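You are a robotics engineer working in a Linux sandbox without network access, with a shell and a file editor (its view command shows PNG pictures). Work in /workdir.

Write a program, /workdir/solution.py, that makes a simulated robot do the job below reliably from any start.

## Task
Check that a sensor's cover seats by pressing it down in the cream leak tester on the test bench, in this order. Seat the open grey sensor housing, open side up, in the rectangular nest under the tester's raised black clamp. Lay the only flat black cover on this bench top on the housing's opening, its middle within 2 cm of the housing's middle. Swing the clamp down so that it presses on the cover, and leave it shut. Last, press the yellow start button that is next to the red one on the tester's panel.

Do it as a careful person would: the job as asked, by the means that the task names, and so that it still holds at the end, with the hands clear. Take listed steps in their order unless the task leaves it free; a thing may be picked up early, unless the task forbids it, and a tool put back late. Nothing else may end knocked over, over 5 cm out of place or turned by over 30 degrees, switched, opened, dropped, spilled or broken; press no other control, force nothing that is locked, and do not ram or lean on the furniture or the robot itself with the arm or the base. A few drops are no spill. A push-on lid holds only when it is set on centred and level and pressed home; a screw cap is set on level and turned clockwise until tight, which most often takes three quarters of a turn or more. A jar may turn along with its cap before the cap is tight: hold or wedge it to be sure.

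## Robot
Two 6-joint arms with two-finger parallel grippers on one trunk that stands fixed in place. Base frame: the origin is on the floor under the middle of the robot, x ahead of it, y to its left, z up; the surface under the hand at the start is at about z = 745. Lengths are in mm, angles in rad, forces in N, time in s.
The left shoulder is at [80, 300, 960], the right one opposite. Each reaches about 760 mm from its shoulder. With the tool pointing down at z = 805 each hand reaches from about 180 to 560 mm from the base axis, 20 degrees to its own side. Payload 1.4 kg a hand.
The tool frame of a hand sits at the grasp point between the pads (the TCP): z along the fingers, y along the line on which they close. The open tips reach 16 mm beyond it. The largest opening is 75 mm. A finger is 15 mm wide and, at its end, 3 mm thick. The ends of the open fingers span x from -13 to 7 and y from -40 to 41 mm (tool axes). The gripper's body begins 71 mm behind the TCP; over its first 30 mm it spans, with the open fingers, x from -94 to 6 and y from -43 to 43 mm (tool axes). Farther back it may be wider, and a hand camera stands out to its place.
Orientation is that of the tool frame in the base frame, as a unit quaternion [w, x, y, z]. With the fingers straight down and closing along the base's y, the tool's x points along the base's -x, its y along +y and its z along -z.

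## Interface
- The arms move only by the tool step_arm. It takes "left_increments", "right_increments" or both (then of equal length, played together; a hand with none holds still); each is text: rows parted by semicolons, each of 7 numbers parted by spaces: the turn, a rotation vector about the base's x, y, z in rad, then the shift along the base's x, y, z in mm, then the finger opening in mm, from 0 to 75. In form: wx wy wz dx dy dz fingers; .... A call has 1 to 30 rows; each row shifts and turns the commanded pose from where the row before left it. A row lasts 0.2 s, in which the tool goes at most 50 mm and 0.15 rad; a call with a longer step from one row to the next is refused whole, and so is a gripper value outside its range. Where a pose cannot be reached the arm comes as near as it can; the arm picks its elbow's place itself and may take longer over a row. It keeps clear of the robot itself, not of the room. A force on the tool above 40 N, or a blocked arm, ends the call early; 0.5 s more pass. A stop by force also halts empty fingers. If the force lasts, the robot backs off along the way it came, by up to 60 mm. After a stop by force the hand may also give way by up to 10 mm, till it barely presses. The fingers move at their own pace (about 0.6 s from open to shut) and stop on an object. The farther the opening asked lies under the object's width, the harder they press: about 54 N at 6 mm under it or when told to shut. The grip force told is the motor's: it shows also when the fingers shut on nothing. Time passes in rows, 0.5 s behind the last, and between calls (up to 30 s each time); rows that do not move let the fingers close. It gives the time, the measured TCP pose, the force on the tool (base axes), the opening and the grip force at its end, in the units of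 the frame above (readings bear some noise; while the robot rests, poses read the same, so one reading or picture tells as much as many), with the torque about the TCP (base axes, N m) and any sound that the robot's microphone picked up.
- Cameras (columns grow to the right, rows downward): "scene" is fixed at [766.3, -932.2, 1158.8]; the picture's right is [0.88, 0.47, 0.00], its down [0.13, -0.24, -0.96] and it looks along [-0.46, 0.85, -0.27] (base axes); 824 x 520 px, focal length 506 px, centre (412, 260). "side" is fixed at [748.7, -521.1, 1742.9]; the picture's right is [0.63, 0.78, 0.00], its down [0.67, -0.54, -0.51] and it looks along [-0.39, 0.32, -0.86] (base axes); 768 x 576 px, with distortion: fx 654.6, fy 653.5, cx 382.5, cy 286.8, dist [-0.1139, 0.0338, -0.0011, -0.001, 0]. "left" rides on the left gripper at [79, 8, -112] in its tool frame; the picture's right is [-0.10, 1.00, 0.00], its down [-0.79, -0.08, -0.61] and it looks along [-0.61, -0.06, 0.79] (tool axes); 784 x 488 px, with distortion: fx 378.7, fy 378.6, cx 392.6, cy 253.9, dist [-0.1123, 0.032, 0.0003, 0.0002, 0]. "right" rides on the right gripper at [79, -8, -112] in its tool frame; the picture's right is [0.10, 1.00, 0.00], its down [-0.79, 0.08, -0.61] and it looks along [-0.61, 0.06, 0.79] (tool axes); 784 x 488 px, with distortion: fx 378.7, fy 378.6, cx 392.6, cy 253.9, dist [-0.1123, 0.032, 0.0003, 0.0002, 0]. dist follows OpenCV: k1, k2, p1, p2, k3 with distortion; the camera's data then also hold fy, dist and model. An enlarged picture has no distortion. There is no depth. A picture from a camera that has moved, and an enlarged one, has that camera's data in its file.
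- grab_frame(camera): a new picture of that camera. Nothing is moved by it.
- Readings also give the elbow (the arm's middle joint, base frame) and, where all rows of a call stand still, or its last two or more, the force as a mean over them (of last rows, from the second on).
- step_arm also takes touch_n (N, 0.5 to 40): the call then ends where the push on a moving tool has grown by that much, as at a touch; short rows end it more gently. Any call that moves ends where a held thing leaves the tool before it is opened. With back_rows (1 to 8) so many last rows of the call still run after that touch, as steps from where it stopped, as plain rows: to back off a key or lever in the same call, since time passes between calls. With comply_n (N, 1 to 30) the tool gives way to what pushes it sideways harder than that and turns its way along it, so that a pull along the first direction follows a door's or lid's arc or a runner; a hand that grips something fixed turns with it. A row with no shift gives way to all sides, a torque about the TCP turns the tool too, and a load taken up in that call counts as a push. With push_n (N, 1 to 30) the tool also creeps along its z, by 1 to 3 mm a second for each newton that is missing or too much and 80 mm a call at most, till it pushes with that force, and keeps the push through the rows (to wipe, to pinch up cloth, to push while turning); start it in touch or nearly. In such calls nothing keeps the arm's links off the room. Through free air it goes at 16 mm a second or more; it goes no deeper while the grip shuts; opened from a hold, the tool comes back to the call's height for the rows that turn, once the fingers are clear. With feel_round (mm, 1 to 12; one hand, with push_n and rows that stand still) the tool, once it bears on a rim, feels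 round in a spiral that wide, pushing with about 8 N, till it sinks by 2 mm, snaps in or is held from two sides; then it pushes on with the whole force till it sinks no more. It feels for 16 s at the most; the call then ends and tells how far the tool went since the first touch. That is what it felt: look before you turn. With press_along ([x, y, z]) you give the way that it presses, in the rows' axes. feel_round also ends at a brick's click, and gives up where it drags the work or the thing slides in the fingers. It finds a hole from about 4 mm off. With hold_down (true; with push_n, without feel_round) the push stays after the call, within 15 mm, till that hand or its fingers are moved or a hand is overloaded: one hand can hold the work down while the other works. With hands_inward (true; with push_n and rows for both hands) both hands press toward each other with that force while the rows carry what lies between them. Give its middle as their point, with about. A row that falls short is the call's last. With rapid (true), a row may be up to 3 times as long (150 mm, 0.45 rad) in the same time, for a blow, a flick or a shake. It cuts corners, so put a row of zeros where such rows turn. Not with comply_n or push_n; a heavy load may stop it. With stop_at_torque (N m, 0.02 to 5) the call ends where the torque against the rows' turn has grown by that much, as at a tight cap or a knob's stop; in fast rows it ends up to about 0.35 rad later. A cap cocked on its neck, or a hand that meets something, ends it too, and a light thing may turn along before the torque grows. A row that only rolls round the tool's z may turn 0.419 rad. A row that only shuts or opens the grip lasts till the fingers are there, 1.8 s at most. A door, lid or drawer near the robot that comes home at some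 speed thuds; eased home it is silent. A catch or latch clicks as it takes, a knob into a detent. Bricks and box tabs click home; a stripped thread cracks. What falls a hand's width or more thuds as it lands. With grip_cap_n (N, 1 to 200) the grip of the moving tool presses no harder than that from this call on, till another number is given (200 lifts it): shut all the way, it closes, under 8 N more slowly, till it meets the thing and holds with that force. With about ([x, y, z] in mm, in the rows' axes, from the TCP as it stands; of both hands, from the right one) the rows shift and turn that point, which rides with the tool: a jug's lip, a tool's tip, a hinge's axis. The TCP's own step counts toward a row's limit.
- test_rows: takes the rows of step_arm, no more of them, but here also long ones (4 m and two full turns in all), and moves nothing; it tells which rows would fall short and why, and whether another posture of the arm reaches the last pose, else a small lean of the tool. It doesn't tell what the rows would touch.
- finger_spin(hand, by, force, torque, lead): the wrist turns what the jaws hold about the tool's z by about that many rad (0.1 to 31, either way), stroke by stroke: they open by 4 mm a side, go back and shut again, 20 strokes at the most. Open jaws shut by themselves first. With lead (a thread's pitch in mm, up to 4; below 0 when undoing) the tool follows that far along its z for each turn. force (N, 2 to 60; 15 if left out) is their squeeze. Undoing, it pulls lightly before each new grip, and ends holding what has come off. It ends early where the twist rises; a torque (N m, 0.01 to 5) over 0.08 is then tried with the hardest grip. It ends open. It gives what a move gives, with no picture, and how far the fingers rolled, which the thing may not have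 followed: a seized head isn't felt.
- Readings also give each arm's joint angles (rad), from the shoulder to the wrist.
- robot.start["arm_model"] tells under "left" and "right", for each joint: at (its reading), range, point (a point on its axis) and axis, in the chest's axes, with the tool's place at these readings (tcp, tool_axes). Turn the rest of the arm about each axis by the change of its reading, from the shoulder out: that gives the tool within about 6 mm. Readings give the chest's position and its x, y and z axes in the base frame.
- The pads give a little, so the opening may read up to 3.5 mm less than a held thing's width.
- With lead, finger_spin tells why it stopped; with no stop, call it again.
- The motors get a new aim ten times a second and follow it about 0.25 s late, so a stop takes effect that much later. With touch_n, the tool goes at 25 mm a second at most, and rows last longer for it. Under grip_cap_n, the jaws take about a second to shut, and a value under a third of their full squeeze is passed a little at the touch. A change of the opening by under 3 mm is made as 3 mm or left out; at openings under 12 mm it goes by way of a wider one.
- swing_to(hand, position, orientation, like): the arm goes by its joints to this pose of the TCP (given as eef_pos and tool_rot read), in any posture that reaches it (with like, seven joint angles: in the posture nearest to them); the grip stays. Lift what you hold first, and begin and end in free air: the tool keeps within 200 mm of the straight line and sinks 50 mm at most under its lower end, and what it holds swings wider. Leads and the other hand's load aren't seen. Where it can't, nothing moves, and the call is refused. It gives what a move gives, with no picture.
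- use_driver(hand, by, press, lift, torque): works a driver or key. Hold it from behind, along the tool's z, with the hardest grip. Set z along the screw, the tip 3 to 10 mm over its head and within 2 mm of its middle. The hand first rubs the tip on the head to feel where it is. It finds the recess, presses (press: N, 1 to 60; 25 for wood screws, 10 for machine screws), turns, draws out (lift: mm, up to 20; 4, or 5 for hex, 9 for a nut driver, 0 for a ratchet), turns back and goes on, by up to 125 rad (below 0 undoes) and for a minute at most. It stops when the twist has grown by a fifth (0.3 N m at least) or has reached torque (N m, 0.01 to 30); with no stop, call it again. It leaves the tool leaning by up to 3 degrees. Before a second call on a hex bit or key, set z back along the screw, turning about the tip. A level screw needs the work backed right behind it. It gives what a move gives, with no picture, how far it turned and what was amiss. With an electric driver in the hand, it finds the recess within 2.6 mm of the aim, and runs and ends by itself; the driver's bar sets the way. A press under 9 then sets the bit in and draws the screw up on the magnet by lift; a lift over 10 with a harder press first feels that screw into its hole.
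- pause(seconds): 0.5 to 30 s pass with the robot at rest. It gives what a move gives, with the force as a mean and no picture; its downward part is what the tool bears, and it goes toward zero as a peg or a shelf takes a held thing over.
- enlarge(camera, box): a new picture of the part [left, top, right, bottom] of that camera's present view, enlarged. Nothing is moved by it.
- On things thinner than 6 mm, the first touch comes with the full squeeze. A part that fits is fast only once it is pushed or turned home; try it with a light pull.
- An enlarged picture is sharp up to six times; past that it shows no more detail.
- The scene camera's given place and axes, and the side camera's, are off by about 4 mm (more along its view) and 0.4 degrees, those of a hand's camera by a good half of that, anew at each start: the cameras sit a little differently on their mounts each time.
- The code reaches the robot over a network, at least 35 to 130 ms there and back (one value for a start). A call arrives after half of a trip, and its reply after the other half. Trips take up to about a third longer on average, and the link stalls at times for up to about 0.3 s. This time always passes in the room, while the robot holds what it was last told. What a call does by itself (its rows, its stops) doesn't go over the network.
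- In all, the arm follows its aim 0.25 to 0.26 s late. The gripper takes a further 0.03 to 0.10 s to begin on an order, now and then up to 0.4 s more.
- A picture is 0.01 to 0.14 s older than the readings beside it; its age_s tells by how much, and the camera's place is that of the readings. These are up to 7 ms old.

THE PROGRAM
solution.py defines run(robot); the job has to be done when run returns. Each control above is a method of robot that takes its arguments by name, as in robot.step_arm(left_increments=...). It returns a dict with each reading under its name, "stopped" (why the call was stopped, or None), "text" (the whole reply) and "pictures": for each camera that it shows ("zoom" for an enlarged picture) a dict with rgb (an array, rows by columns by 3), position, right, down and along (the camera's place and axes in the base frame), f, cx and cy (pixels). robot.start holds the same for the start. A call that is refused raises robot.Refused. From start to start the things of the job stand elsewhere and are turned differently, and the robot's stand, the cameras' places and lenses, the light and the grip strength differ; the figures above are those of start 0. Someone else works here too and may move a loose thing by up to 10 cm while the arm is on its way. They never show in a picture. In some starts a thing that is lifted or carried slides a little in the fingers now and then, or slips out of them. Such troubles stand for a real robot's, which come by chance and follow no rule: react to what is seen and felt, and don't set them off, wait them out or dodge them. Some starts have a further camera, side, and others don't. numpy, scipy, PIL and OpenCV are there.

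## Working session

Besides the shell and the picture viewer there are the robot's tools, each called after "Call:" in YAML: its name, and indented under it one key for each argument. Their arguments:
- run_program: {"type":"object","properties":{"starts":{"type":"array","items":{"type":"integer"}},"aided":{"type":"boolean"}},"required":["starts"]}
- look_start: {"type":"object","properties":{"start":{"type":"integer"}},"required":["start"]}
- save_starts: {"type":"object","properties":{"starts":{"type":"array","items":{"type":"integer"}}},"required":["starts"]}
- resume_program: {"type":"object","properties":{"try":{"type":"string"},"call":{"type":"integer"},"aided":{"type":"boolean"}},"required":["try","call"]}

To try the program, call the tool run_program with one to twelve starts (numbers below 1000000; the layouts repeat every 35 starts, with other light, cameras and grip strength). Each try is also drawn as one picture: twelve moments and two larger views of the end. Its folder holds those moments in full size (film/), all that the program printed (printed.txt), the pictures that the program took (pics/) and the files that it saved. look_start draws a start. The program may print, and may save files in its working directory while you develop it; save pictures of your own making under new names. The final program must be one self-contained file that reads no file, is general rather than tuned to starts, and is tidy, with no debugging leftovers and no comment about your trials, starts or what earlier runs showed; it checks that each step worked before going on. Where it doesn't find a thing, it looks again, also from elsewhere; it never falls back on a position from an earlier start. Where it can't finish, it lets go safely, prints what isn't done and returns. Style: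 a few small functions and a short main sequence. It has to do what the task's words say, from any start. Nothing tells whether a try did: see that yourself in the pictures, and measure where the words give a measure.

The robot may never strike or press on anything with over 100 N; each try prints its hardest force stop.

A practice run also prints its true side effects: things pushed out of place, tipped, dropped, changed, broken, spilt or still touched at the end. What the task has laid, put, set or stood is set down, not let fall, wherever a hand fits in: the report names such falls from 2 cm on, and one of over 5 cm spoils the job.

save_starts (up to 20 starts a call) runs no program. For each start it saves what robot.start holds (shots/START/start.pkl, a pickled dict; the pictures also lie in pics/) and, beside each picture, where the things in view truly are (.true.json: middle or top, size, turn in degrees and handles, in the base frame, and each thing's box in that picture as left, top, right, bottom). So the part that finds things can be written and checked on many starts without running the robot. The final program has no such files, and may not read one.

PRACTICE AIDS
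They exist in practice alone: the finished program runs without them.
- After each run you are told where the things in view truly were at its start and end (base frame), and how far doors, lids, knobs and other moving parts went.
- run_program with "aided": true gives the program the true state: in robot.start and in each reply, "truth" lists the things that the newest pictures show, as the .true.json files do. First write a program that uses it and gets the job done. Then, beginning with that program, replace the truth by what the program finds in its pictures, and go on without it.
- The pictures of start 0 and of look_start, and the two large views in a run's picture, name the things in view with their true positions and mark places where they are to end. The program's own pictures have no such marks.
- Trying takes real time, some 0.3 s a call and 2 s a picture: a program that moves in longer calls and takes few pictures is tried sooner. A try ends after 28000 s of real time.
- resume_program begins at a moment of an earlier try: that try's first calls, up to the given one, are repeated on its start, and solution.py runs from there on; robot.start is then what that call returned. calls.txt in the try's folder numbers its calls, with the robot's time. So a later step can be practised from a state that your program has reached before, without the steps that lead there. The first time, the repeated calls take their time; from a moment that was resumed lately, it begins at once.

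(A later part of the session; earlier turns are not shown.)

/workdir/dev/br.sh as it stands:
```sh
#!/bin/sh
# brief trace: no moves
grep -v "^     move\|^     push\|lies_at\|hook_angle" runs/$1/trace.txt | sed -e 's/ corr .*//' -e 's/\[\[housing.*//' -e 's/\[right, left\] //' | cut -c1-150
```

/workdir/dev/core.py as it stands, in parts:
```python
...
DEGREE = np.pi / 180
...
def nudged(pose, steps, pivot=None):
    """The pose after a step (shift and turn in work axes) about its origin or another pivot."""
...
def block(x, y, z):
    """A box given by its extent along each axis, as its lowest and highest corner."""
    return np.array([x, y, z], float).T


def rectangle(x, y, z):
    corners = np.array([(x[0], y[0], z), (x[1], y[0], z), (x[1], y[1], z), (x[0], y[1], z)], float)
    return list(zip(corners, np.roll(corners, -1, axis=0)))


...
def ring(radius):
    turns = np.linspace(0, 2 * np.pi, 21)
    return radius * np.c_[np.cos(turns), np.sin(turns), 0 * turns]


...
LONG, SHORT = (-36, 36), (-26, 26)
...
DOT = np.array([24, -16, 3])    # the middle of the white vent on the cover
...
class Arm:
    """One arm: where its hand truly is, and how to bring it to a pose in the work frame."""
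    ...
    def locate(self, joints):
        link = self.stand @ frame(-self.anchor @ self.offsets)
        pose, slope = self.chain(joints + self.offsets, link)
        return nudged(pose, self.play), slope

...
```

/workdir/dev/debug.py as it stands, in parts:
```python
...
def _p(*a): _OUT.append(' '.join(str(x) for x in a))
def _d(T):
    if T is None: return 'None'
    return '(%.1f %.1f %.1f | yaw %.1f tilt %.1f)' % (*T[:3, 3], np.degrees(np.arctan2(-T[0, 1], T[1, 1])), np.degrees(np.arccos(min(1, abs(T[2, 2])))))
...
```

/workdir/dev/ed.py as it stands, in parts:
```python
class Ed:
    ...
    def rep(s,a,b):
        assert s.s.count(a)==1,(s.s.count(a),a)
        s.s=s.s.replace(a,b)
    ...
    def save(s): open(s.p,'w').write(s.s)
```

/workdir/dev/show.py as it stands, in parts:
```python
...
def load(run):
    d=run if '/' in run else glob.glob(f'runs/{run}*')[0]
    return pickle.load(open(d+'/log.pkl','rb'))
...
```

```bash
cd /workdir && sh dev/br.sh 023_start43 | head -80; awk 'length>100 {print NR": "length}' dev/core.py; cat dev/debug.py | head -80; python3 -m pyflakes dev/core.py 2>&1 | head
```

```text
>> survey right
  look v1 right (-246.3 -47.0 290.0 | yaw 0.9 tilt 13.2) fix q 0.94
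<< survey -> v1 7.9s
>> bring housing (0.0 0.0 30.0 | yaw 90.0 tilt 0.0) v1 []
>> search housing v1 []
    match housing (-39.1 186.4 1.0 | yaw 48.0 tilt 0.1) q 0.99 in tool [-140.2  232.8  327.2]
    match housing (-39.5 186.1 1.3 | yaw 48.0 tilt 0.2) q 0.97 in tool [-139.9  232.6  326.8]
    match housing (74.0 56.7 35.1 | yaw 6.5 tilt 37.0) q 0.79 in tool [-255.8  101.   320.5]
   find v1 housing -> (-39.1 186.4 1.0 | yaw 48.0 tilt 0.1) 10.5s
<< search -> (-39.1 186.4 1.0 | yaw 48.0 tilt 0.1) 10.5s
   plan housing (-39.1 186.4 1.0 | yaw 48.0 tilt 0.1) (0.0 0.0 30.0 | yaw 90.0 tilt 0.0) -> [right, (-8.0 0.0 30.4 | yaw -0.0 tilt 30.0), (0.0 0.0 30.
>> take right housing (-39.1 186.4 1.0 | yaw 48.0 tilt 0.1) (-8.0 0.0 30.4 | yaw -0.0 tilt 30.0) []
  look v2 right (-45.6 178.8 100.6 | yaw 47.7 tilt 30.0) fix q 0.00
    match housing None q 0.00 in tool None
<< take -> False 18.2s
>> let_go right housing
<< let_go -> None 13.0s
  look v3 right (-45.7 176.6 132.2 | yaw 47.6 tilt 29.7) fix q 0.00
>> search housing v3 [] [(0.0 0.0 30.0 | yaw 90.0 tilt 0.0), (0.0 0.0 30.0 | yaw -90.0 tilt 0.0), (-39.1 186.4 1.0 | yaw 48.0 tilt 0.1)]
    match housing None q 0.00 in tool None
    match housing None q 0.00 in tool None
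    match housing (-60.9 264.4 5.9 | yaw 49.4 tilt 1.2) q 0.68 in tool [ 15.1  70.4 136.8]
<< search -> (-60.9 264.4 5.9 | yaw 49.4 tilt 1.2) 
   plan housing (-60.9 264.4 5.9 | yaw 49.4 tilt 1.2) (0.0 0.0 30.0 | yaw 90.0 tilt 0.0) -> [left, (-0.0 0.0 29.0 | yaw -0.0 tilt 0.0), (-110.0 175.0 
>> survey left
  look v4 left (-218.0 268.0 282.1 | yaw -30.7 tilt 11.3) fix q 0.91
<< survey -> v4 8.2s
>> take left housing (-60.9 264.4 5.9 | yaw 49.4 tilt 1.2) (-0.0 0.0 29.0 | yaw -0.0 tilt 0.0) []
  look v5 left (-62.1 264.1 107.9 | yaw 49.1 tilt 1.1) fix q 0.00
    match housing (-58.1 262.2 -1.2 | yaw 49.4 tilt 0.6) q 0.90 in tool [  0.7  -5.4 109. ]
  look v6 left (-59.4 262.3 45.5 | yaw 49.5 tilt 0.4) fix q 0.00
    match housing (-58.6 261.8 -1.3 | yaw 49.4 tilt 0.7) q 0.92 in tool [ 0.1 -0.6 46.8]
  look v7 left (-58.3 262.6 26.8 | yaw 49.6 tilt 0.4) fix q 0.00
    match housing (-57.2 262.0 -0.8 | yaw 49.2 tilt 0.4) q 0.90 in tool [-0.2 -1.1 27.6]
  look v8 left (-60.1 262.4 36.4 | yaw 49.6 tilt 0.8) fix q 0.00
    match housing (-59.4 262.8 9.0 | yaw 49.3 tilt 0.1) q 0.86 in tool [-1.1 -0.2 27.4]
<< take -> True 27.7s
>> put left (-110.0 175.0 0.0 | yaw -20.0 tilt 0.0) []
  look v9 left (-111.3 175.2 73.5 | yaw -19.1 tilt 1.5) fix q 0.94
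    match housing (-111.3 175.3 46.5 | yaw -19.2 tilt 1.3) q 0.76 in tool [-0.7  0.  26.9]
>> steer left (-110.0 175.0 7.0 | yaw -20.0 tilt 0.0) 6 []
  look v10 left (-110.0 175.2 34.4 | yaw -20.0 tilt 0.6) fix q 0.00
    match housing (-109.4 174.9 7.4 | yaw -20.2 tilt 0.2) q 0.82 in tool [-0.8  0.1 27.1]
<< steer -> True 1.8s
>> steer left (-110.0 175.0 0.0 | yaw -20.0 tilt 0.0) 3.50 []
  look v11 left (-110.5 175.2 26.0 | yaw -19.9 tilt 0.7) fix q 0.00
    match housing (-109.8 174.8 -1.2 | yaw -20.2 tilt 0.2) q 0.82 in tool [-1.   0.1 27.2]
<< steer -> True 9.2s
<< put -> True 31.9s
>> let_go left housing
<< let_go -> None 17.1s
  look v12 left (-110.7 177.2 92.3 | yaw -20.6 tilt 1.3) fix q 0.83
>> search housing v12 [] [(-110.0 175.0 0.0 | yaw -20.0 tilt 0.0), (-110.0 175.0 0.0 | yaw 160.0 tilt 0.0)]
    match housing (-109.8 175.2 -3.8 | yaw -21.0 tilt 1.2) q 0.93 in tool [-2.6  0.4 96.1]
    match housing (-109.8 175.2 -3.8 | yaw 159.0 tilt 1.2) q 0.93 in tool [-2.6  0.4 96.1]
<< search -> (-109.8 175.2 -3.8 | yaw -21.0 tilt 1.2) 
   plan housing (-109.8 175.2 -3.8 | yaw -21.0 tilt 1.2) (0.0 0.0 30.0 | yaw 90.0 tilt 0.0) -> [right, (-2.8 0.0 30.0 | yaw 180.0 tilt 10.0), (0.0 0.0
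>> take right housing (-109.8 175.2 -3.8 | yaw -21.0 tilt 1.2) (-2.8 0.0 30.0 | yaw 180.0 tilt 10.0) []
  look v13 right (-112.8 175.9 97.4 | yaw 158.7 tilt 10.2) fix q 0.00
    match housing (-116.1 181.0 4.5 | yaw -20.3 tilt 0.8) q 0.75 in tool [-21.2  -5.1  90.4]
  look v14 right (-117.5 182.2 54.2 | yaw 160.0 tilt 9.7) fix q 0.00
    match housing (-116.8 181.9 4.6 | yaw -20.1 tilt 1.0) q 0.74 in tool [-7.6  0.8 49. ]
  look v15 right (-118.6 182.5 33.2 | yaw 159.6 tilt 9.3) fix q 0.00
    match housing (-115.9 181.0 4.5 | yaw -20.5 tilt 1.2) q 0.85 in tool [-1.7  0.9 28.8]
  look v16 right (-120.1 180.0 39.7 | yaw 159.6 tilt 8.8) fix q 0.00
    match housing (-117.0 178.9 11.4 | yaw -20.1 tilt 1.5) q 0.78 in tool [-1.   0.1 28.5]
<< take -> True 37.9s
>> put right (0.0 0.0 30.0 | yaw 90.0 tilt 0.0) []
  look v17 right (-75.0 -7.0 68.9 | yaw -90.0 tilt 10.0) fix q 0.95
    match housing (-75.4 -2.9 41.0 | yaw 90.0 tilt 1.0) q 0.84 in tool [-0.8  0.1 28.3]
>> steer right (0.0 0.0 43.2 | yaw 90.0 tilt 0.0) 2 []
  look v18 right (1.8 -4.1 72.8 | yaw -89.8 tilt 9.9) fix q 0.85
    match housing (1.6 0.1 45.2 | yaw 90.3 tilt 0.2) q 0.87 in tool [-0.6  0.1 28. ]
  look v19 right (0.1 -5.4 66.9 | yaw -90.1 tilt 9.8) fix q 0.81
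    match housing (-0.1 -1.3 39.1 | yaw 90.0 tilt 0.3) q 0.88 in tool [-0.7  0.1 28. ]
  look v20 right (-0.6 -6.0 71.5 | yaw -90.4 tilt 9.6) fix q 0.84
    match housing (-0.7 -1.9 43.8 | yaw 89.7 tilt 0.0) q 0.86 in tool [-0.6  0.1 28.1]
  look v21 right (1.8 -3.7 74.4 | yaw -90.3 tilt 9.8) fix q 0.83
    match housing (1.9 0.5 46.7 | yaw 89.8 tilt 0.4) q 0.85 in tool [-0.6  0.1 28. ]
<< steer -> True 26.9s
82: 101
151: 101
172: 101
278: 101
327: 108
331: 103
556: 106
627: 106


# ---- development logging (not part of the final program)
import pickle as _pk, sys as _sys, time as _time, traceback as _tb
np.set_printoptions(precision=1, suppress=True, linewidth=200)
_LOG = []; _OUT = []; _VIEWS = []
def _p(*a): _OUT.append(' '.join(str(x) for x in a))
def _d(T):
    if T is None: return 'None'
    return '(%.1f %.1f %.1f | yaw %.1f tilt %.1f)' % (*T[:3, 3], np.degrees(np.arctan2(-T[0, 1], T[1, 1])), np.degrees(np.arccos(min(1, abs(T[2, 2])))))
def _short(x):
    if isinstance(x, np.ndarray) and x.shape == (4, 4): return _d(x)
    if isinstance(x, Shape): return x.name
    if isinstance(x, Arm): return x.side
    if isinstance(x, View): return 'v%d' % getattr(x, 'n', -1)
    if isinstance(x, (tuple, list)): return '[' + ', '.join(_short(y) for y in x) + ']'
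    if isinstance(x, (float, np.floating)): return '%.2f' % x
    return str(x)
def _wrap(name, enter=False):
    if name not in globals(): return
    f = globals()[name]
    def g(*a, **k):
        if enter: _p('>>', name, *[_short(x) for x in a])
        t = _time.time(); r = f(*a, **k)
        _p('<<' if enter else '  ', name, *([] if enter else [_short(x) for x in a]), '->', _short(r), '%.1fs' % (_time.time() - t) if _time.time() - t > 1.5 else ''); return r
    globals()[name] = g
for _n in ('take', 'put', 'steer', 'let_go', 'bring', 'search', 'shut_clamp', 'press_start', 'swing_clamp', 'press', 'survey'): _wrap(_n, True)
for _n in ('plan', 'find', 'lies_at', 'clamp_angle', 'start_button', 'hook_angle'): _wrap(_n)
_match = match
def match(view, part, guess, *a, **k):
    r = _match(view, part, guess, *a, **k)
    if hasattr(view, 'rec'): view.rec['match'].append((part.name, guess, guess if r[0] is None else r[0], r[1], a, _sys._getframe(1).f_code.co_name))
    if r[1] > 0.55 or 'find' not in [_sys._getframe(i).f_code.co_name for i in (2, 3, 4)]:
        _p('    match', part.name, _d(r[0]), 'q %.2f' % r[1], 'in tool', None if r[0] is None else (inv(view.hand) @ r[0])[:3, 3])
    return r
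_snap = Arm.snapshot
def _snapshot(self):
    v = _snap(self); v.n = len(_VIEWS) + 1
    v.rec = dict(n=v.n, side=self.side, shot=dict(v.shot), hand0=v.hand.copy(), hand=v.hand.copy(), mount=self.mount, w=self.reading('gripper_width'), joints=self.joints, match=[], by=_sys._getframe(2).f_code.co_name, truth=_LAST.get('truth'), blockers=[])
    _VIEWS.append(v.rec); return v
Arm.snapshot = _snapshot
_cal = Arm.calibrate
_fit = fit; _Q = [0]
def fit(*a, **k):
    r = _fit(*a, **k); _Q[0] = r[2]; return r
def _calibrate(self, view):
    h = view.hand.copy(); r = _cal(self, view); s = step_to(view.hand, h)
    view.rec.update(hand=view.hand.copy(), hand0=h, ok=r, q=_Q[0], blockers=[(b.name, p) for b, p in view.blockers])
    _p('  look v%d' % view.n, self.side, _d(view.hand), 'fix q %.2f' % _Q[0], *(('corr', s[:3], s[3:] / DEGREE, 'play', self.play[:3], 'off', self.offsets / DEGREE) if r else ()))
    return r
Arm.calibrate = _calibrate
_move = Arm.move
def _mv(self, *path, **k):
    r = _move(self, *path, **k); e = step_to(path[-1], self.pose)
    _p('     move', self.side[0], len(path), _d(path[-1]), 'err', e[:3], '%.1f' % (norm(e[3:]) / DEGREE), 'F', np.round(self.reading('ft_force')), 'w', self.reading('gripper_width'), 't', self.reply['clock'])
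    return r
Arm.move = _mv
_push = Arm.push
def _ps(self, *path, **k):
    r = _push(self, *path, **k); e = step_to(path[-1], self.pose)
    _p('     push', tips(self.pose), 'err', e[:3], e[3:] / DEGREE, 'F', np.round(self.reading('ft_force')), 'lag', (self.command - self.joints) / DEGREE, 't', self.reply['clock'])
    return r
Arm.push = _ps
_LAST = {}
class _Robot:
    def __init__(s, r): s.r = r; s.start = r.start; s.Refused = r.Refused; s.n = 0
    def __getattr__(s, name):
        f = getattr(s.r, name)
        def g(**k):
            r = f(**k); s.n += 1
            if 'truth' in r: _LAST['truth'] = r['truth']
            heard = [l for l in r['text'].split('\n') if 'heard' in l or 'out of reach' in l]
            if r.get('stopped') or heard: _p('  !! call', s.n, r.get('stopped'), heard)
            _LOG.append((name, k, {a: b for a, b in r.items() if a != 'pictures'})); return r
        return g
_run = run
def run(robot):
    try: _run(_Robot(robot))
    except Exception: _p(_tb.format_exc()); print(_tb.format_exc()[-600:])
    open('trace.txt', 'w').write('\n'.join(_OUT) + '\n')
python3.13: No module named pyflakes
```

View /workdir/runs/023_start43/film.png

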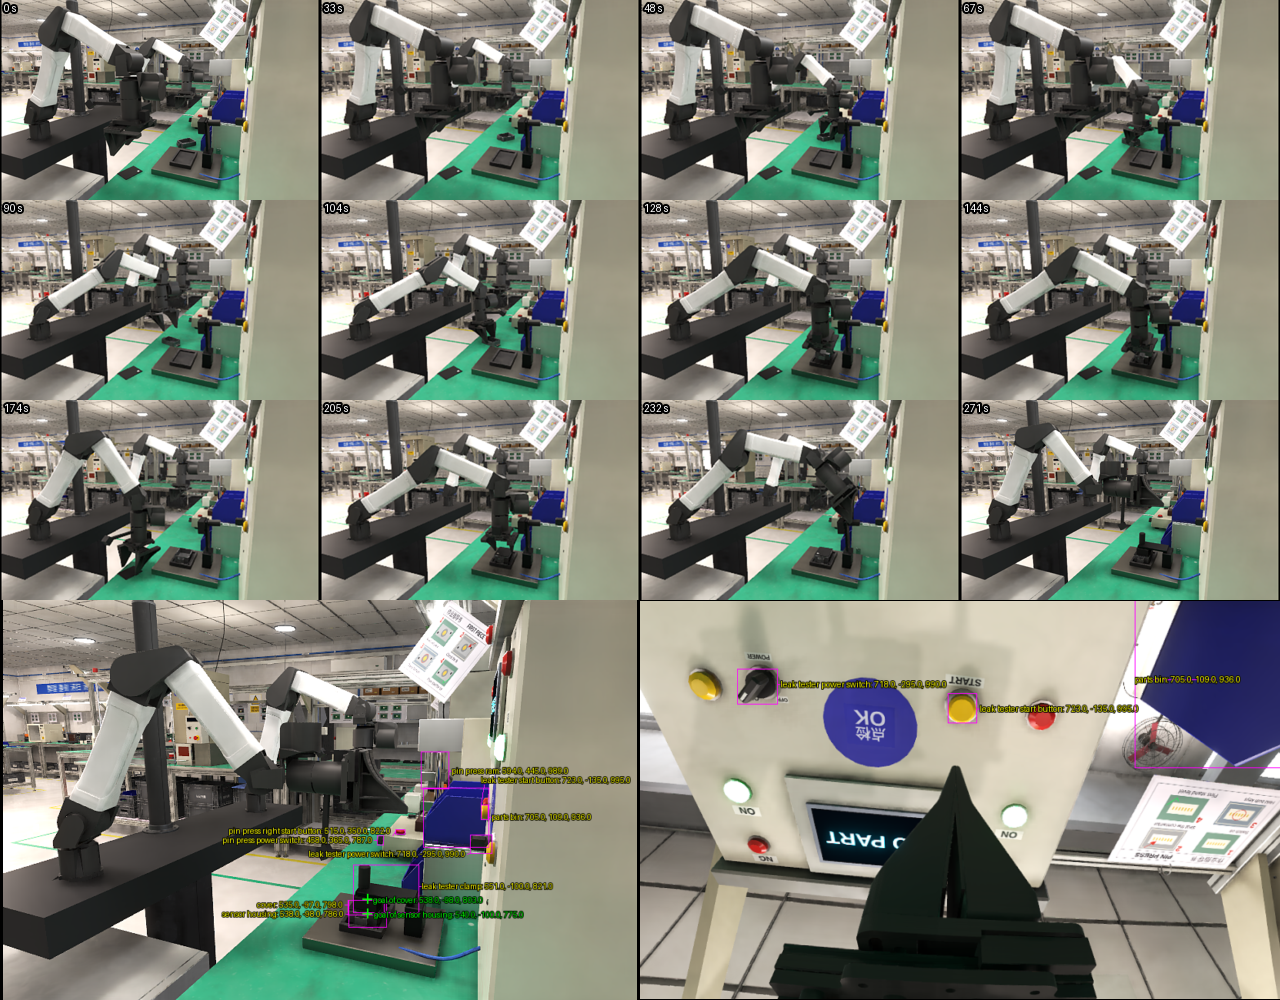

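```bash
cd /workdir && cat dev/ed.py dev/build.sh; sed -n 80,100p dev/debug.py; cat > /tmp/e1.py <<'EOF'
import sys; sys.path.insert(0,'dev')
from ed import Ed
e = Ed()
e.rep('''    spread = np.kron(np.eye(2), axes[:3, :3]) * np.r_[np.ones(3) * shift, np.ones(3) * turn * DEGREE]
''','''    sizes = np.r_[np.ones(3) * shift, np.ones(3) * turn * DEGREE]
    spread = np.kron(np.eye(2), axes[:3, :3]) * sizes
''')
e.rep('''              block((-85, 300), (415, 750), (0, 85)), block((0, 300), (450, 700), (0, 600))]  # press
''','''              block((-85, 300), (415, 750), (0, 85)),
              block((0, 300), (450, 700), (0, 600))]            # the pin press
''')
e.rep('''    "cover", rectangle(LONG, SHORT, 3), rectangle(LONG, SHORT, 0),
    [block(LONG, SHORT, (0, 3))], 2.5, plain=True, marks=list(zip(DOT + ring(4), DOT + ring(4)[1:])))
''','''    "cover", rectangle(LONG, SHORT, 3), rectangle(LONG, SHORT, 0), [block(LONG, SHORT, (0, 3))],
    2.5, plain=True, marks=list(zip(DOT + ring(4), DOT + ring(4)[1:])))
''')
e.rep('''        return np.stack([shot["cx"] + shot["f"] * u, shot["cy"] + shot.get("fy", shot["f"]) * v], -1)
''','''        fx, fy = shot["f"], shot.get("fy", shot["f"])
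        return np.stack([shot["cx"] + fx * u, shot["cy"] + fy * v], -1)
''')
e.rep('''    rise = norm(profile[:, 2:] - profile[:, :-2], axis=2) / norm(profile.mean(axis=1) + 12, axis=1)[:, None]
''','''    brightness = norm(profile.mean(axis=1) + 12, axis=1)
    rise = norm(profile[:, 2:] - profile[:, :-2], axis=2) / brightness[:, None]
''')
e.rep('''    merit = peak * np.minimum(here, 0.15) * np.exp(-0.5 * (np.clip(at, -50, 50) / (0.6 * radius)) ** 2)
''','''    nearness = np.exp(-0.5 * (np.clip(at, -50, 50) / (0.6 * radius)) ** 2)
    merit = peak * np.minimum(here, 0.15) * nearness
''')
e.rep('''        self.limits, self.points, self.axes = limits.T, points + chest, axes / norm(axes, axis=1)[:, None]
''','''        self.limits, self.points = limits.T, points + chest
        self.axes = axes / norm(axes, axis=1)[:, None]
''')
e.rep('''        return [nudged(nudged(start, rest * share), np.r_[np.zeros(5), turn * share]) for share in shares]
''','''        return [nudged(nudged(start, rest * share), np.r_[np.zeros(5), turn * share])
                for share in shares]
''')
e.save()
EOF
python3 /tmp/e1.py; awk 'length>100 {print NR": "length}' dev/core.py; python3 - <<'EOF'
import ast,re
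src=open('/workdir/dev/core.py').read()
t=ast.parse(src)
names=[n.name for n in ast.walk(t) if isinstance(n,(ast.FunctionDef,ast.ClassDef))]
for n in t.body:
    if isinstance(n,ast.Assign):
        for x in ast.walk(n.targets[0]):
            if isinstance(x,ast.Name): names.append(x.id)
for n in names:
    if len(re.findall(r'\b'+n+r'\b',src))<2: print('unused',n)
EOF
```

```text
class Ed:
    def __init__(s,p='dev/core.py'): s.p=p; s.s=open(p).read()
    def rep(s,a,b):
        assert s.s.count(a)==1,(s.s.count(a),a)
        s.s=s.s.replace(a,b)
    def between(s,a,b,new):
        assert s.s.count(a)==1,(s.s.count(a),a)
        i=s.s.index(a); j=s.s.index(b,i) if b else len(s.s); s.s=s.s[:i]+new+s.s[j:]
    def save(s): open(s.p,'w').write(s.s)
#!/bin/sh
cd /workdir && cat dev/core.py dev/debug.py > solution.py && python3 -c "import solution"
    open('trace.txt', 'w').write('\n'.join(_OUT) + '\n')
    for v in _VIEWS: v['shot']['rgb'] = cv2.imencode('.png', v['shot']['rgb'])[1]
    _pk.dump(dict(views=_VIEWS, calls=_LOG, start={k: v for k, v in robot.start.items() if k != 'pictures'}), open('log.pkl', 'wb'))
```

```bash
cd /workdir && cp dev/core.py dev/core_v6.py && cat > dev/inject.py <<'EOF'


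# ---- development: let a carried part fall once, to exercise the recovery
_DROP = {}
_send = Arm.send
_put0 = put
def put(arm, goal, blockers):
    if not _DROP:
        rng = np.random.default_rng(int(arm.robot.start['pictures']['left']['rgb'].astype(np.int64).sum()))
        _DROP.update(housing=rng.choice([190, 160, 135, 110, 90, 78, 60, 40, 20]), cover=rng.choice([190, 160, 135, 110, 90, 78, 60, 40, 20]))
        _p('DROP PLAN', _DROP)
    arm.carrying = goal[2, 3] > 0
    try: return _put0(arm, goal, blockers)
    finally: arm.carrying = False
def _sd(self, aims):
    if getattr(self, 'carrying', False) and self.load and _DROP.get(self.load.name):
        aims = list(aims)
        for i, aim in enumerate(aims):
            p = self.locate(aim)[0] @ self.held
            if norm(p[:2, 3]) < _DROP[self.load.name] and p[2, 3] > 38:
                _DROP[self.load.name] = 0
                _send(self, aims[:i + 1])
                _p('DROP', self.load.name, _d(self.pose @ self.held))
                keep = self.opening
                self.opening = 62; _send(self, [self.command] * 3)
                self.opening = keep
                return _send(self, [self.command] * 2 + aims[i + 1:])
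    return _send(self, aims)
Arm.send = _sd
EOF
cat dev/core.py dev/debug.py dev/inject.py > solution.py && python3 -c "import solution"
```

```text
(no output)
```

Call:
run_program:
  starts: [44,45,46,47,48,49]

```text
start 44: the program ran to its end; ended at 483 s after 258 calls; force stops 0; side effects: none; picture: runs/024_start44/film.png
truly, at the start (base frame, mm): sensor housing middle [446.0, 63.0, 756.0], turned -119.0 degrees; leak tester nest top [540.0, -150.0, 775.0], turned -90.0 degrees; cover middle [465.0, -334.0, 746.0], turned 165.0 degrees; leak tester clamp middle [613.0, -150.0, 900.0], turned to 85.0 degrees (shut 0.0, open 85.0); leak tester start button middle [723.0, -185.0, 995.0], slid to -0.0 (shut 0.0, open 5.0); pin press power switch middle [458.0, 315.0, 787.0], turned to 0.0 degrees (shut 0.0, open 90.0); pin press right start button middle [515.0, 300.0, 822.0], slid to -0.0 (shut 0.0, open 5.0); pin press ram middle [594.0, 395.0, 989.0], slid to -0.0 (shut 0.0, open 68.0); capacitor middle [636.0, 212.0, 909.0], turned -89.0 degrees; pin press left start button middle [515.0, 520.0, 822.0], slid to -0.0 (shut 0.0, open 5.0); capacitor middle [636.0, 168.0, 909.0], turned -88.0 degrees; connector pin row middle [632.0, 191.0, 774.0], slid to 0.0 (shut 0.0, open 6.0); connector middle [632.0, 191.0, 759.0], turned -88.0 degrees; capacitor middle [682.0, 212.0, 909.0], turned -88.0 degrees; connector pin row middle [688.0, 190.0, 774.0], slid to 0.0 (shut 0.0, open 6.0); connector middle [688.0, 190.0, 759.0], turned -88.0 degrees
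truly, at the end (base frame, mm): sensor housing middle [541.0, -150.0, 786.0], turned -90.0 degrees; leak tester nest top [540.0, -150.0, 775.0], turned -90.0 degrees; cover middle [542.0, -149.0, 798.0], turned -90.0 degrees; leak tester clamp middle [551.0, -150.0, 821.0], turned to 0.5 degrees (shut 0.0, open 85.0); leak tester start button middle [723.0, -185.0, 995.0], slid to -0.0 (shut 0.0, open 5.0); pin press power switch middle [458.0, 315.0, 787.0], turned to 0.0 degrees (shut 0.0, open 90.0); pin press right start button middle [515.0, 300.0, 822.0], slid to -0.0 (shut 0.0, open 5.0); leak tester power switch middle [718.0, -345.0, 990.0], turned to 90.0 degrees (shut 0.0, open 90.0); pin press ram middle [594.0, 395.0, 989.0], slid to -0.0 (shut 0.0, open 68.0); heat sink middle [645.0, 59.0, 900.0], turned -88.0 degrees; parts bin middle [705.0, 59.0, 936.0], turned -90.0 degrees; heat sink middle [704.0, 58.0, 900.0], turned -90.0 degrees; capacitor middle [636.0, 212.0, 909.0], turned -89.0 degrees; capacitor middle [636.0, 168.0, 909.0], turned -88.0 degrees; heat sink middle [764.0, 59.0, 900.0], turned -91.0 degrees; relay middle [638.0, 35.0, 765.0], turned -91.0 degrees
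truly, parts that move: leak tester clamp turns from 0 (shut) to 85 (open) degrees: 85 at the start, 0.5 to 85 on the way, 0.5 at the end; leak tester start button slides from 0 (shut) to 5 (open) mm: -0 at the start, -0 to 5 on the way, -0 at the end; pin press power switch turns from 0 (shut) to 90 (open) degrees: 0 at the start, 0 to 0 on the way, 0 at the end; pin press right start button slides from 0 (shut) to 5 (open) mm: -0 at the start, -0 to -0 on the way, -0 at the end; pin press ram slides from 0 (shut) to 68 (open) mm: -0 at the start, -0 to -0 on the way, -0 at the end; pin press left start button slides from 0 (shut) to 5 (open) mm: -0 at the start, -0 to -0 on the way, -0 at the end; connector pin row slides from 0 (shut) to 6 (open) mm: 0 at the start, 0 to 0 on the way, 0 at the end; leak tester power switch turns from 0 (shut) to 90 (open) degrees: 90 at the start, 90 to 90 on the way, 90 at the end

start 45: the program ran to its end; ended at 235 s after 143 calls; force stops 0; side effects: none; picture: runs/024_start45/film.png
truly, at the start (base frame, mm): sensor housing middle [323.0, 42.0, 756.0], turned -43.0 degrees; leak tester nest top [490.0, -150.0, 775.0], turned -90.0 degrees; cover middle [342.0, -381.0, 746.0], turned -167.0 degrees; leak tester clamp middle [563.0, -150.0, 900.0], turned to 85.0 degrees (shut 0.0, open 85.0); leak tester start button middle [673.0, -185.0, 995.0], slid to -0.0 (shut 0.0, open 5.0); pin press power switch middle [408.0, 315.0, 787.0], turned to 0.0 degrees (shut 0.0, open 90.0); pin press right start button middle [465.0, 300.0, 822.0], slid to -0.0 (shut 0.0, open 5.0); pin press ram middle [544.0, 395.0, 989.0], slid to -0.0 (shut 0.0, open 68.0); pin press left start button middle [465.0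, 520.0, 822.0], slid to -0.0 (shut 0.0, open 5.0); leak tester power switch middle [668.0, -345.0, 990.0], turned to 90.0 degrees (shut 0.0, open 90.0); connector pin row middle [560.0, 191.0, 774.0], slid to 0.0 (shut 0.0, open 6.0); connector middle [560.0, 191.0, 759.0], turned -88.0 degrees; connector pin row middle [616.0, 190.0, 774.0], slid to 0.0 (shut 0.0, open 6.0); connector middle [616.0, 190.0, 759.0], turned -88.0 degrees; parts bin middle [615.0, 191.0, 795.0], turned -90.0 degrees; relay middle [566.0, 82.0, 765.0], turned -92.0 degrees
truly, at the end (base frame, mm): sensor housing middle [367.0, -116.0, 756.0], turned 93.0 degrees; leak tester nest top [490.0, -150.0, 775.0], turned -90.0 degrees; cover middle [342.0, -381.0, 746.0], turned -167.0 degrees; leak tester clamp middle [563.0, -150.0, 900.0], turned to 85.0 degrees (shut 0.0, open 85.0); leak tester start button middle [673.0, -185.0, 995.0], slid to -0.0 (shut 0.0, open 5.0); pin press power switch middle [408.0, 315.0, 787.0], turned to 0.0 degrees (shut 0.0, open 90.0); pin press right start button middle [465.0, 300.0, 822.0], slid to -0.0 (shut 0.0, open 5.0); relay middle [566.0, 35.0, 765.0], turned -91.0 degrees; pin press ram middle [544.0, 395.0, 989.0], slid to -0.0 (shut 0.0, open 68.0); pin press left start button middle [465.0, 520.0, 822.0], slid to -0.0 (shut 0.0, open 5.0); relay middle [566.0, 82.0, 765.0], turned -92.0 degrees; connector pin row middle [560.0, 191.0, 774.0], slid to 0.0 (shut 0.0, open 6.0); connector middle [560.0, 191.0, 759.0], turned -88.0 degrees; parts bin middle [615.0, 59.0, 795.0], turned -90.0 degrees; relay middle [616.0, 84.0, 765.0], turned -89.0 degrees; connector pin row middle [616.0, 190.0, 774.0], slid to 0.0 (shut 0.0, open 6.0)
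truly, parts that move: leak tester clamp turns from 0 (shut) to 85 (open) degrees: 85 at the start, 85 to 85 on the way, 85 at the end; leak tester start button slides from 0 (shut) to 5 (open) mm: -0 at the start, -0 to -0 on the way, -0 at the end; pin press power switch turns from 0 (shut) to 90 (open) degrees: 0 at the start, 0 to 0 on the way, 0 at the end; pin press right start button slides from 0 (shut) to 5 (open) mm: -0 at the start, -0 to -0 on the way, -0 at the end; pin press ram slides from 0 (shut) to 68 (open) mm: -0 at the start, -0 to -0 on the way, -0 at the end; pin press left start button slides from 0 (shut) to 5 (open) mm: -0 at the start, -0 to -0 on the way, -0 at the end; leak tester power switch turns from 0 (shut) to 90 (open) degrees: 90 at the start, 90 to 90 on the way, 90 at the end; connector pin row slides from 0 (shut) to 6 (open) mm: 0 at the start, 0 to 0 on the way, 0 at the end
Stopped because the housing would not stay in its place. Not done: seat the housing, lay the cover on it, shut the clamp, press start.

start 46: the program ran to its end; ended at 372 s after 207 calls; force stops 0; side effects: none; picture: runs/024_start46/film.png
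truly, at the start (base frame, mm): sensor housing middle [402.0, 132.0, 756.0], turned 173.0 degrees; leak tester nest top [490.0, -200.0, 775.0], turned -90.0 degrees; cover middle [343.0, -523.0, 746.0], turned 68.0 degrees; leak tester clamp middle [563.0, -200.0, 900.0], turned to 85.0 degrees (shut 0.0, open 85.0); leak tester start button middle [673.0, -235.0, 995.0], slid to -0.0 (shut 0.0, open 5.0); pin press power switch middle [408.0, 265.0, 787.0], turned to 0.0 degrees (shut 0.0, open 90.0); pin press right start button middle [465.0, 250.0, 822.0], slid to -0.0 (shut 0.0, open 5.0); pin press left start button middle [465.0, 470.0, 822.0], slid to -0.0 (shut 0.0, open 5.0); pin press ram middle [544.0, 345.0, 989.0], slid to -0.0 (shut 0.0, open 68.0); leak tester power switch middle [668.0, -395.0, 990.0], turned to 90.0 degrees (shut 0.0, open 90.0); connector middle [540.0, 141.0, 759.0], turned -88.0 degrees; capacitor middle [586.0, 162.0, 909.0], turned -89.0 degrees; capacitor middle [586.0, 118.0, 909.0], turned -88.0 degrees; relay middle [546.0, -15.0, 765.0], turned -91.0 degrees; capacitor middle [632.0, 162.0, 909.0], turned -88.0 degrees; connector middle [596.0, 140.0, 759.0], turned -88.0 degrees
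truly, at the end (base frame, mm): sensor housing middle [489.0, -202.0, 786.0], turned -91.0 degrees; leak tester nest top [490.0, -200.0, 775.0], turned -90.0 degrees; cover middle [487.0, -200.0, 798.0], turned 90.0 degrees; leak tester clamp middle [500.0, -200.0, 822.0], turned to 0.6 degrees (shut 0.0, open 85.0); leak tester start button middle [673.0, -235.0, 995.0], slid to -0.0 (shut 0.0, open 5.0); pin press power switch middle [408.0, 265.0, 787.0], turned to 0.0 degrees (shut 0.0, open 90.0); leak tester power switch middle [668.0, -395.0, 990.0], turned to 90.0 degrees (shut 0.0, open 90.0); pin press right start button middle [465.0, 250.0, 822.0], slid to -0.0 (shut 0.0, open 5.0); heat sink middle [595.0, 9.0, 900.0], turned -88.0 degrees; pin press left start button middle [465.0, 470.0, 822.0], slid to -0.0 (shut 0.0, open 5.0); pin press ram middle [544.0, 345.0, 989.0], slid to -0.0 (shut 0.0, open 68.0); parts bin middle [655.0, 9.0, 936.0], turned -90.0 degrees; relay middle [546.0, -15.0, 765.0], turned -91.0 degrees; parts bin middle [595.0, 9.0, 795.0], turned -90.0 degrees; capacitor middle [586.0, 162.0, 909.0], turned -89.0 degrees; connector pin row middle [540.0, 141.0, 774.0], slid to 0.0 (shut 0.0, open 6.0)
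truly, parts that move: leak tester clamp turns from 0 (shut) to 85 (open) degrees: 85 at the start, 0.6 to 85 on the way, 0.6 at the end; leak tester start button slides from 0 (shut) to 5 (open) mm: -0 at the start, -0 to 5 on the way, -0 at the end; pin press power switch turns from 0 (shut) to 90 (open) degrees: 0 at the start, 0 to 0 on the way, 0 at the end; pin press right start button slides from 0 (shut) to 5 (open) mm: -0 at the start, -0 to -0 on the way, -0 at the end; pin press left start button slides from 0 (shut) to 5 (open) mm: -0 at the start, -0 to -0 on the way, -0 at the end; pin press ram slides from 0 (shut) to 68 (open) mm: -0 at the start, -0 to -0 on the way, -0 at the end; leak tester power switch turns from 0 (shut) to 90 (open) degrees: 90 at the start, 90 to 90 on the way, 90 at the end; connector pin row slides from 0 (shut) to 6 (open) mm: 0 at the start, 0 to 0 on the way, 0 at the end

start 47: the program ran to its end; ended at 507 s after 304 calls; force stops 8, the hardest at 43 N; side effects: none; picture: runs/024_start47/film.png
truly, at the start (base frame, mm): sensor housing middle [467.0, 150.0, 756.0], turned 29.0 degrees; leak tester nest top [540.0, -100.0, 775.0], turned -90.0 degrees; cover middle [469.0, -362.0, 746.0], turned -138.0 degrees; leak tester clamp middle [613.0, -100.0, 900.0], turned to 85.0 degrees (shut 0.0, open 85.0); leak tester start button middle [723.0, -135.0, 995.0], slid to -0.0 (shut 0.0, open 5.0); pin press power switch middle [458.0, 365.0, 787.0], turned to 0.0 degrees (shut 0.0, open 90.0); pin press right start button middle [515.0, 350.0, 822.0], slid to -0.0 (shut 0.0, open 5.0); capacitor middle [636.0, 262.0, 909.0], turned -89.0 degrees; capacitor middle [636.0, 218.0, 909.0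], turned -88.0 degrees; connector pin row middle [617.0, 241.0, 774.0], slid to 0.0 (shut 0.0, open 6.0); pin press ram middle [594.0, 445.0, 989.0], slid to -0.0 (shut 0.0, open 68.0); connector middle [617.0, 241.0, 759.0], turned -88.0 degrees; pin press left start button middle [515.0, 570.0, 822.0], slid to -0.0 (shut 0.0, open 5.0); connector pin row middle [673.0, 240.0, 774.0], slid to 0.0 (shut 0.0, open 6.0); relay middle [623.0, 132.0, 765.0], turned -92.0 degrees; parts bin middle [672.0, 241.0, 795.0], turned -90.0 degrees
truly, at the end (base frame, mm): sensor housing middle [540.0, -101.0, 786.0], turned -90.0 degrees; leak tester nest top [540.0, -100.0, 775.0], turned -90.0 degrees; cover middle [432.0, -223.0, 746.0], turned 135.0 degrees; leak tester clamp middle [613.0, -100.0, 900.0], turned to 85.0 degrees (shut 0.0, open 85.0); leak tester start button middle [723.0, -135.0, 995.0], slid to -0.0 (shut 0.0, open 5.0); pin press power switch middle [458.0, 365.0, 787.0], turned to 0.0 degrees (shut 0.0, open 90.0); pin press right start button middle [515.0, 350.0, 822.0], slid to -0.0 (shut 0.0, open 5.0); capacitor middle [636.0, 262.0, 909.0], turned -89.0 degrees; pin press ram middle [594.0, 445.0, 989.0], slid to -0.0 (shut 0.0, open 68.0); capacitor middle [636.0, 218.0, 909.0], turned -88.0 degrees; leak tester power switch middle [718.0, -295.0, 990.0], turned to 90.0 degrees (shut 0.0, open 90.0); heat sink middle [645.0, 109.0, 900.0], turned -88.0 degrees; relay middle [623.0, 132.0, 765.0], turned -92.0 degrees; parts bin middle [705.0, 241.0, 936.0], turned -90.0 degrees; parts bin middle [672.0, 241.0, 795.0], turned -90.0 degrees; relay middle [623.0, 85.0, 765.0], turned -91.0 degrees
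truly, parts that move: leak tester clamp turns from 0 (shut) to 85 (open) degrees: 85 at the start, 85 to 85 on the way, 85 at the end; leak tester start button slides from 0 (shut) to 5 (open) mm: -0 at the start, -0 to -0 on the way, -0 at the end; pin press power switch turns from 0 (shut) to 90 (open) degrees: 0 at the start, 0 to 0 on the way, 0 at the end; pin press right start button slides from 0 (shut) to 5 (open) mm: -0 at the start, -0 to -0 on the way, -0 at the end; connector pin row slides from 0 (shut) to 6 (open) mm: 0 at the start, 0 to 0 on the way, 0 at the end; pin press ram slides from 0 (shut) to 68 (open) mm: -0 at the start, -0 to -0 on the way, -0 at the end; pin press left start button slides from 0 (shut) to 5 (open) mm: -0 at the start, -0 to -0 on the way, -0 at the end; leak tester power switch turns from 0 (shut) to 90 (open) degrees: 90 at the start, 90 to 90 on the way, 90 at the end
Stopped because the cover would not stay in its place. Not done: lay the cover on it, shut the clamp, press start.

start 48: the program ran to its end; ended at 314 s after 162 calls; force stops 0; side effects: none; picture: runs/024_start48/film.png
truly, at the start (base frame, mm): sensor housing middle [441.0, 100.0, 756.0], turned -18.0 degrees; leak tester nest top [540.0, -100.0, 775.0], turned -90.0 degrees; cover middle [462.0, -314.0, 746.0], turned -157.0 degrees; leak tester clamp middle [613.0, -100.0, 900.0], turned to 85.0 degrees (shut 0.0, open 85.0); leak tester start button middle [723.0, -135.0, 995.0], slid to -0.0 (shut 0.0, open 5.0); pin press power switch middle [458.0, 365.0, 787.0], turned to 0.0 degrees (shut 0.0, open 90.0); pin press right start button middle [515.0, 350.0, 822.0], slid to -0.0 (shut 0.0, open 5.0); connector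 pin row middle [583.0, 241.0, 774.0], slid to 0.0 (shut 0.0, open 6.0); connector middle [583.0, 241.0, 759.0], turned -88.0 degrees; capacitor middle [636.0, 262.0, 909.0], turned -89.0 degrees; capacitor middle [636.0, 218.0, 909.0], turned -88.0 degrees; pin press ram middle [594.0, 445.0, 989.0], slid to -0.0 (shut 0.0, open 68.0); connector pin row middle [639.0, 240.0, 774.0], slid to 0.0 (shut 0.0, open 6.0); parts bin middle [638.0, 241.0, 795.0], turned -90.0 degrees; connector middle [639.0, 240.0, 759.0], turned -88.0 degrees; relay middle [589.0, 132.0, 765.0], turned -92.0 degrees
truly, at the end (base frame, mm): sensor housing middle [541.0, -100.0, 786.0], turned -90.0 degrees; leak tester nest top [540.0, -100.0, 775.0], turned -90.0 degrees; cover middle [540.0, -99.0, 798.0], turned -90.0 degrees; leak tester clamp middle [551.0, -100.0, 821.0], turned to 0.5 degrees (shut 0.0, open 85.0); leak tester start button middle [723.0, -135.0, 995.0], slid to -0.0 (shut 0.0, open 5.0); pin press power switch middle [458.0, 365.0, 787.0], turned to 0.0 degrees (shut 0.0, open 90.0); pin press right start button middle [515.0, 350.0, 822.0], slid to -0.0 (shut 0.0, open 5.0); leak tester power switch middle [718.0, -295.0, 990.0], turned to 90.0 degrees (shut 0.0, open 90.0); connector pin row middle [583.0, 241.0, 774.0], slid to 0.0 (shut 0.0, open 6.0); connector middle [583.0, 241.0, 759.0], turned -88.0 degrees; capacitor middle [636.0, 262.0, 909.0], turned -89.0 degrees; capacitor middle [636.0, 218.0, 909.0], turned -88.0 degrees; pin press ram middle [594.0, 445.0, 989.0], slid to -0.0 (shut 0.0, open 68.0); heat sink middle [645.0, 109.0, 900.0], turned -88.0 degrees; connector pin row middle [639.0, 240.0, 774.0], slid to 0.0 (shut 0.0, open 6.0);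 parts bin middle [638.0, 241.0, 795.0], turned -90.0 degrees
truly, parts that move: leak tester clamp turns from 0 (shut) to 85 (open) degrees: 85 at the start, 0.5 to 85 on the way, 0.5 at the end; leak tester start button slides from 0 (shut) to 5 (open) mm: -0 at the start, -0 to 5 on the way, -0 at the end; pin press power switch turns from 0 (shut) to 90 (open) degrees: 0 at the start, 0 to 0 on the way, 0 at the end; pin press right start button slides from 0 (shut) to 5 (open) mm: -0 at the start, -0 to -0 on the way, -0 at the end; connector pin row slides from 0 (shut) to 6 (open) mm: 0 at the start, 0 to 0 on the way, 0 at the end; pin press ram slides from 0 (shut) to 68 (open) mm: -0 at the start, -0 to -0 on the way, -0 at the end; pin press left start button slides from 0 (shut) to 5 (open) mm: -0 at the start, -0 to -0 on the way, -0 at the end; leak tester power switch turns from 0 (shut) to 90 (open) degrees: 90 at the start, 90 to 90 on the way, 90 at the end

start 49: the program ran to its end; ended at 314 s after 143 calls; force stops 0; side effects: none; picture: runs/024_start49/film.png
truly, at the start (base frame, mm): sensor housing middle [402.0, 112.0, 756.0], turned -78.0 degrees; leak tester nest top [540.0, -150.0, 775.0], turned -90.0 degrees; cover middle [510.0, -302.0, 746.0], turned -133.0 degrees; leak tester clamp middle [613.0, -150.0, 900.0], turned to 85.0 degrees (shut 0.0, open 85.0); leak tester start button middle [723.0, -185.0, 995.0], slid to -0.0 (shut 0.0, open 5.0); pin press power switch middle [458.0, 315.0, 787.0], turned to 0.0 degrees (shut 0.0, open 90.0); pin press right start button middle [515.0, 300.0, 822.0], slid to -0.0 (shut 0.0, open 5.0); pin press ram middle [594.0, 395.0, 989.0], slid to -0.0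 (shut 0.0, open 68.0); pin press left start button middle [515.0, 520.0, 822.0], slid to -0.0 (shut 0.0, open 5.0); capacitor middle [636.0, 212.0, 909.0], turned -89.0 degrees; connector pin row middle [667.0, 191.0, 774.0], slid to 0.0 (shut 0.0, open 6.0); parts bin middle [705.0, 191.0, 936.0], turned -90.0 degrees; leak tester power switch middle [718.0, -345.0, 990.0], turned to 90.0 degrees (shut 0.0, open 90.0); heat sink middle [645.0, 59.0, 900.0], turned -88.0 degrees; connector pin row middle [723.0, 190.0, 774.0], slid to 0.0 (shut 0.0, open 6.0); connector middle [723.0, 190.0, 759.0], turned -88.0 degrees
truly, at the end (base frame, mm): sensor housing middle [489.0, -147.0, 788.0], turned -90.0 degrees; leak tester nest top [540.0, -150.0, 775.0], turned -90.0 degrees; cover middle [510.0, -302.0, 746.0], turned -133.0 degrees; leak tester clamp middle [613.0, -150.0, 900.0], turned to 85.0 degrees (shut 0.0, open 85.0); leak tester start button middle [723.0, -185.0, 995.0], slid to -0.0 (shut 0.0, open 5.0); pin press power switch middle [458.0, 315.0, 787.0], turned to 0.0 degrees (shut 0.0, open 90.0); pin press right start button middle [515.0, 300.0, 822.0], slid to -0.0 (shut 0.0, open 5.0); pin press ram middle [594.0, 395.0, 989.0], slid to -0.0 (shut 0.0, open 68.0); pin press left start button middle [515.0, 520.0, 822.0], slid to -0.0 (shut 0.0, open 5.0); capacitor middle [636.0, 212.0, 909.0], turned -89.0 degrees; capacitor middle [636.0, 168.0, 909.0], turned -88.0 degrees; capacitor middle [682.0, 212.0, 909.0], turned -88.0 degrees; connector pin row middle [667.0, 191.0, 774.0], slid to 0.0 (shut 0.0, open 6.0); connector middle [667.0, 191.0, 759.0], turned -88.0 degrees; parts bin middle [705.0, 191.0, 936.0], turned -90.0 degrees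; heat sink middle [645.0, 59.0, 900.0], turned -88.0 degrees
truly, parts that move: leak tester clamp turns from 0 (shut) to 85 (open) degrees: 85 at the start, 85 to 85 on the way, 85 at the end; leak tester start button slides from 0 (shut) to 5 (open) mm: -0 at the start, -0 to -0 on the way, -0 at the end; pin press power switch turns from 0 (shut) to 90 (open) degrees: 0 at the start, 0 to 0 on the way, 0 at the end; pin press right start button slides from 0 (shut) to 5 (open) mm: -0 at the start, -0 to -0 on the way, -0 at the end; pin press ram slides from 0 (shut) to 68 (open) mm: -0 at the start, -0 to -0 on the way, -0 at the end; pin press left start button slides from 0 (shut) to 5 (open) mm: -0 at the start, -0 to -0 on the way, -0 at the end; connector pin row slides from 0 (shut) to 6 (open) mm: 0 at the start, 0 to 0 on the way, 0 at the end; leak tester power switch turns from 0 (shut) to 90 (open) degrees: 90 at the start, 90 to 90 on the way, 90 at the end
Stopped because the housing would not stay in its place. Not done: seat the housing, lay the cover on it, shut the clamp, press start.
```

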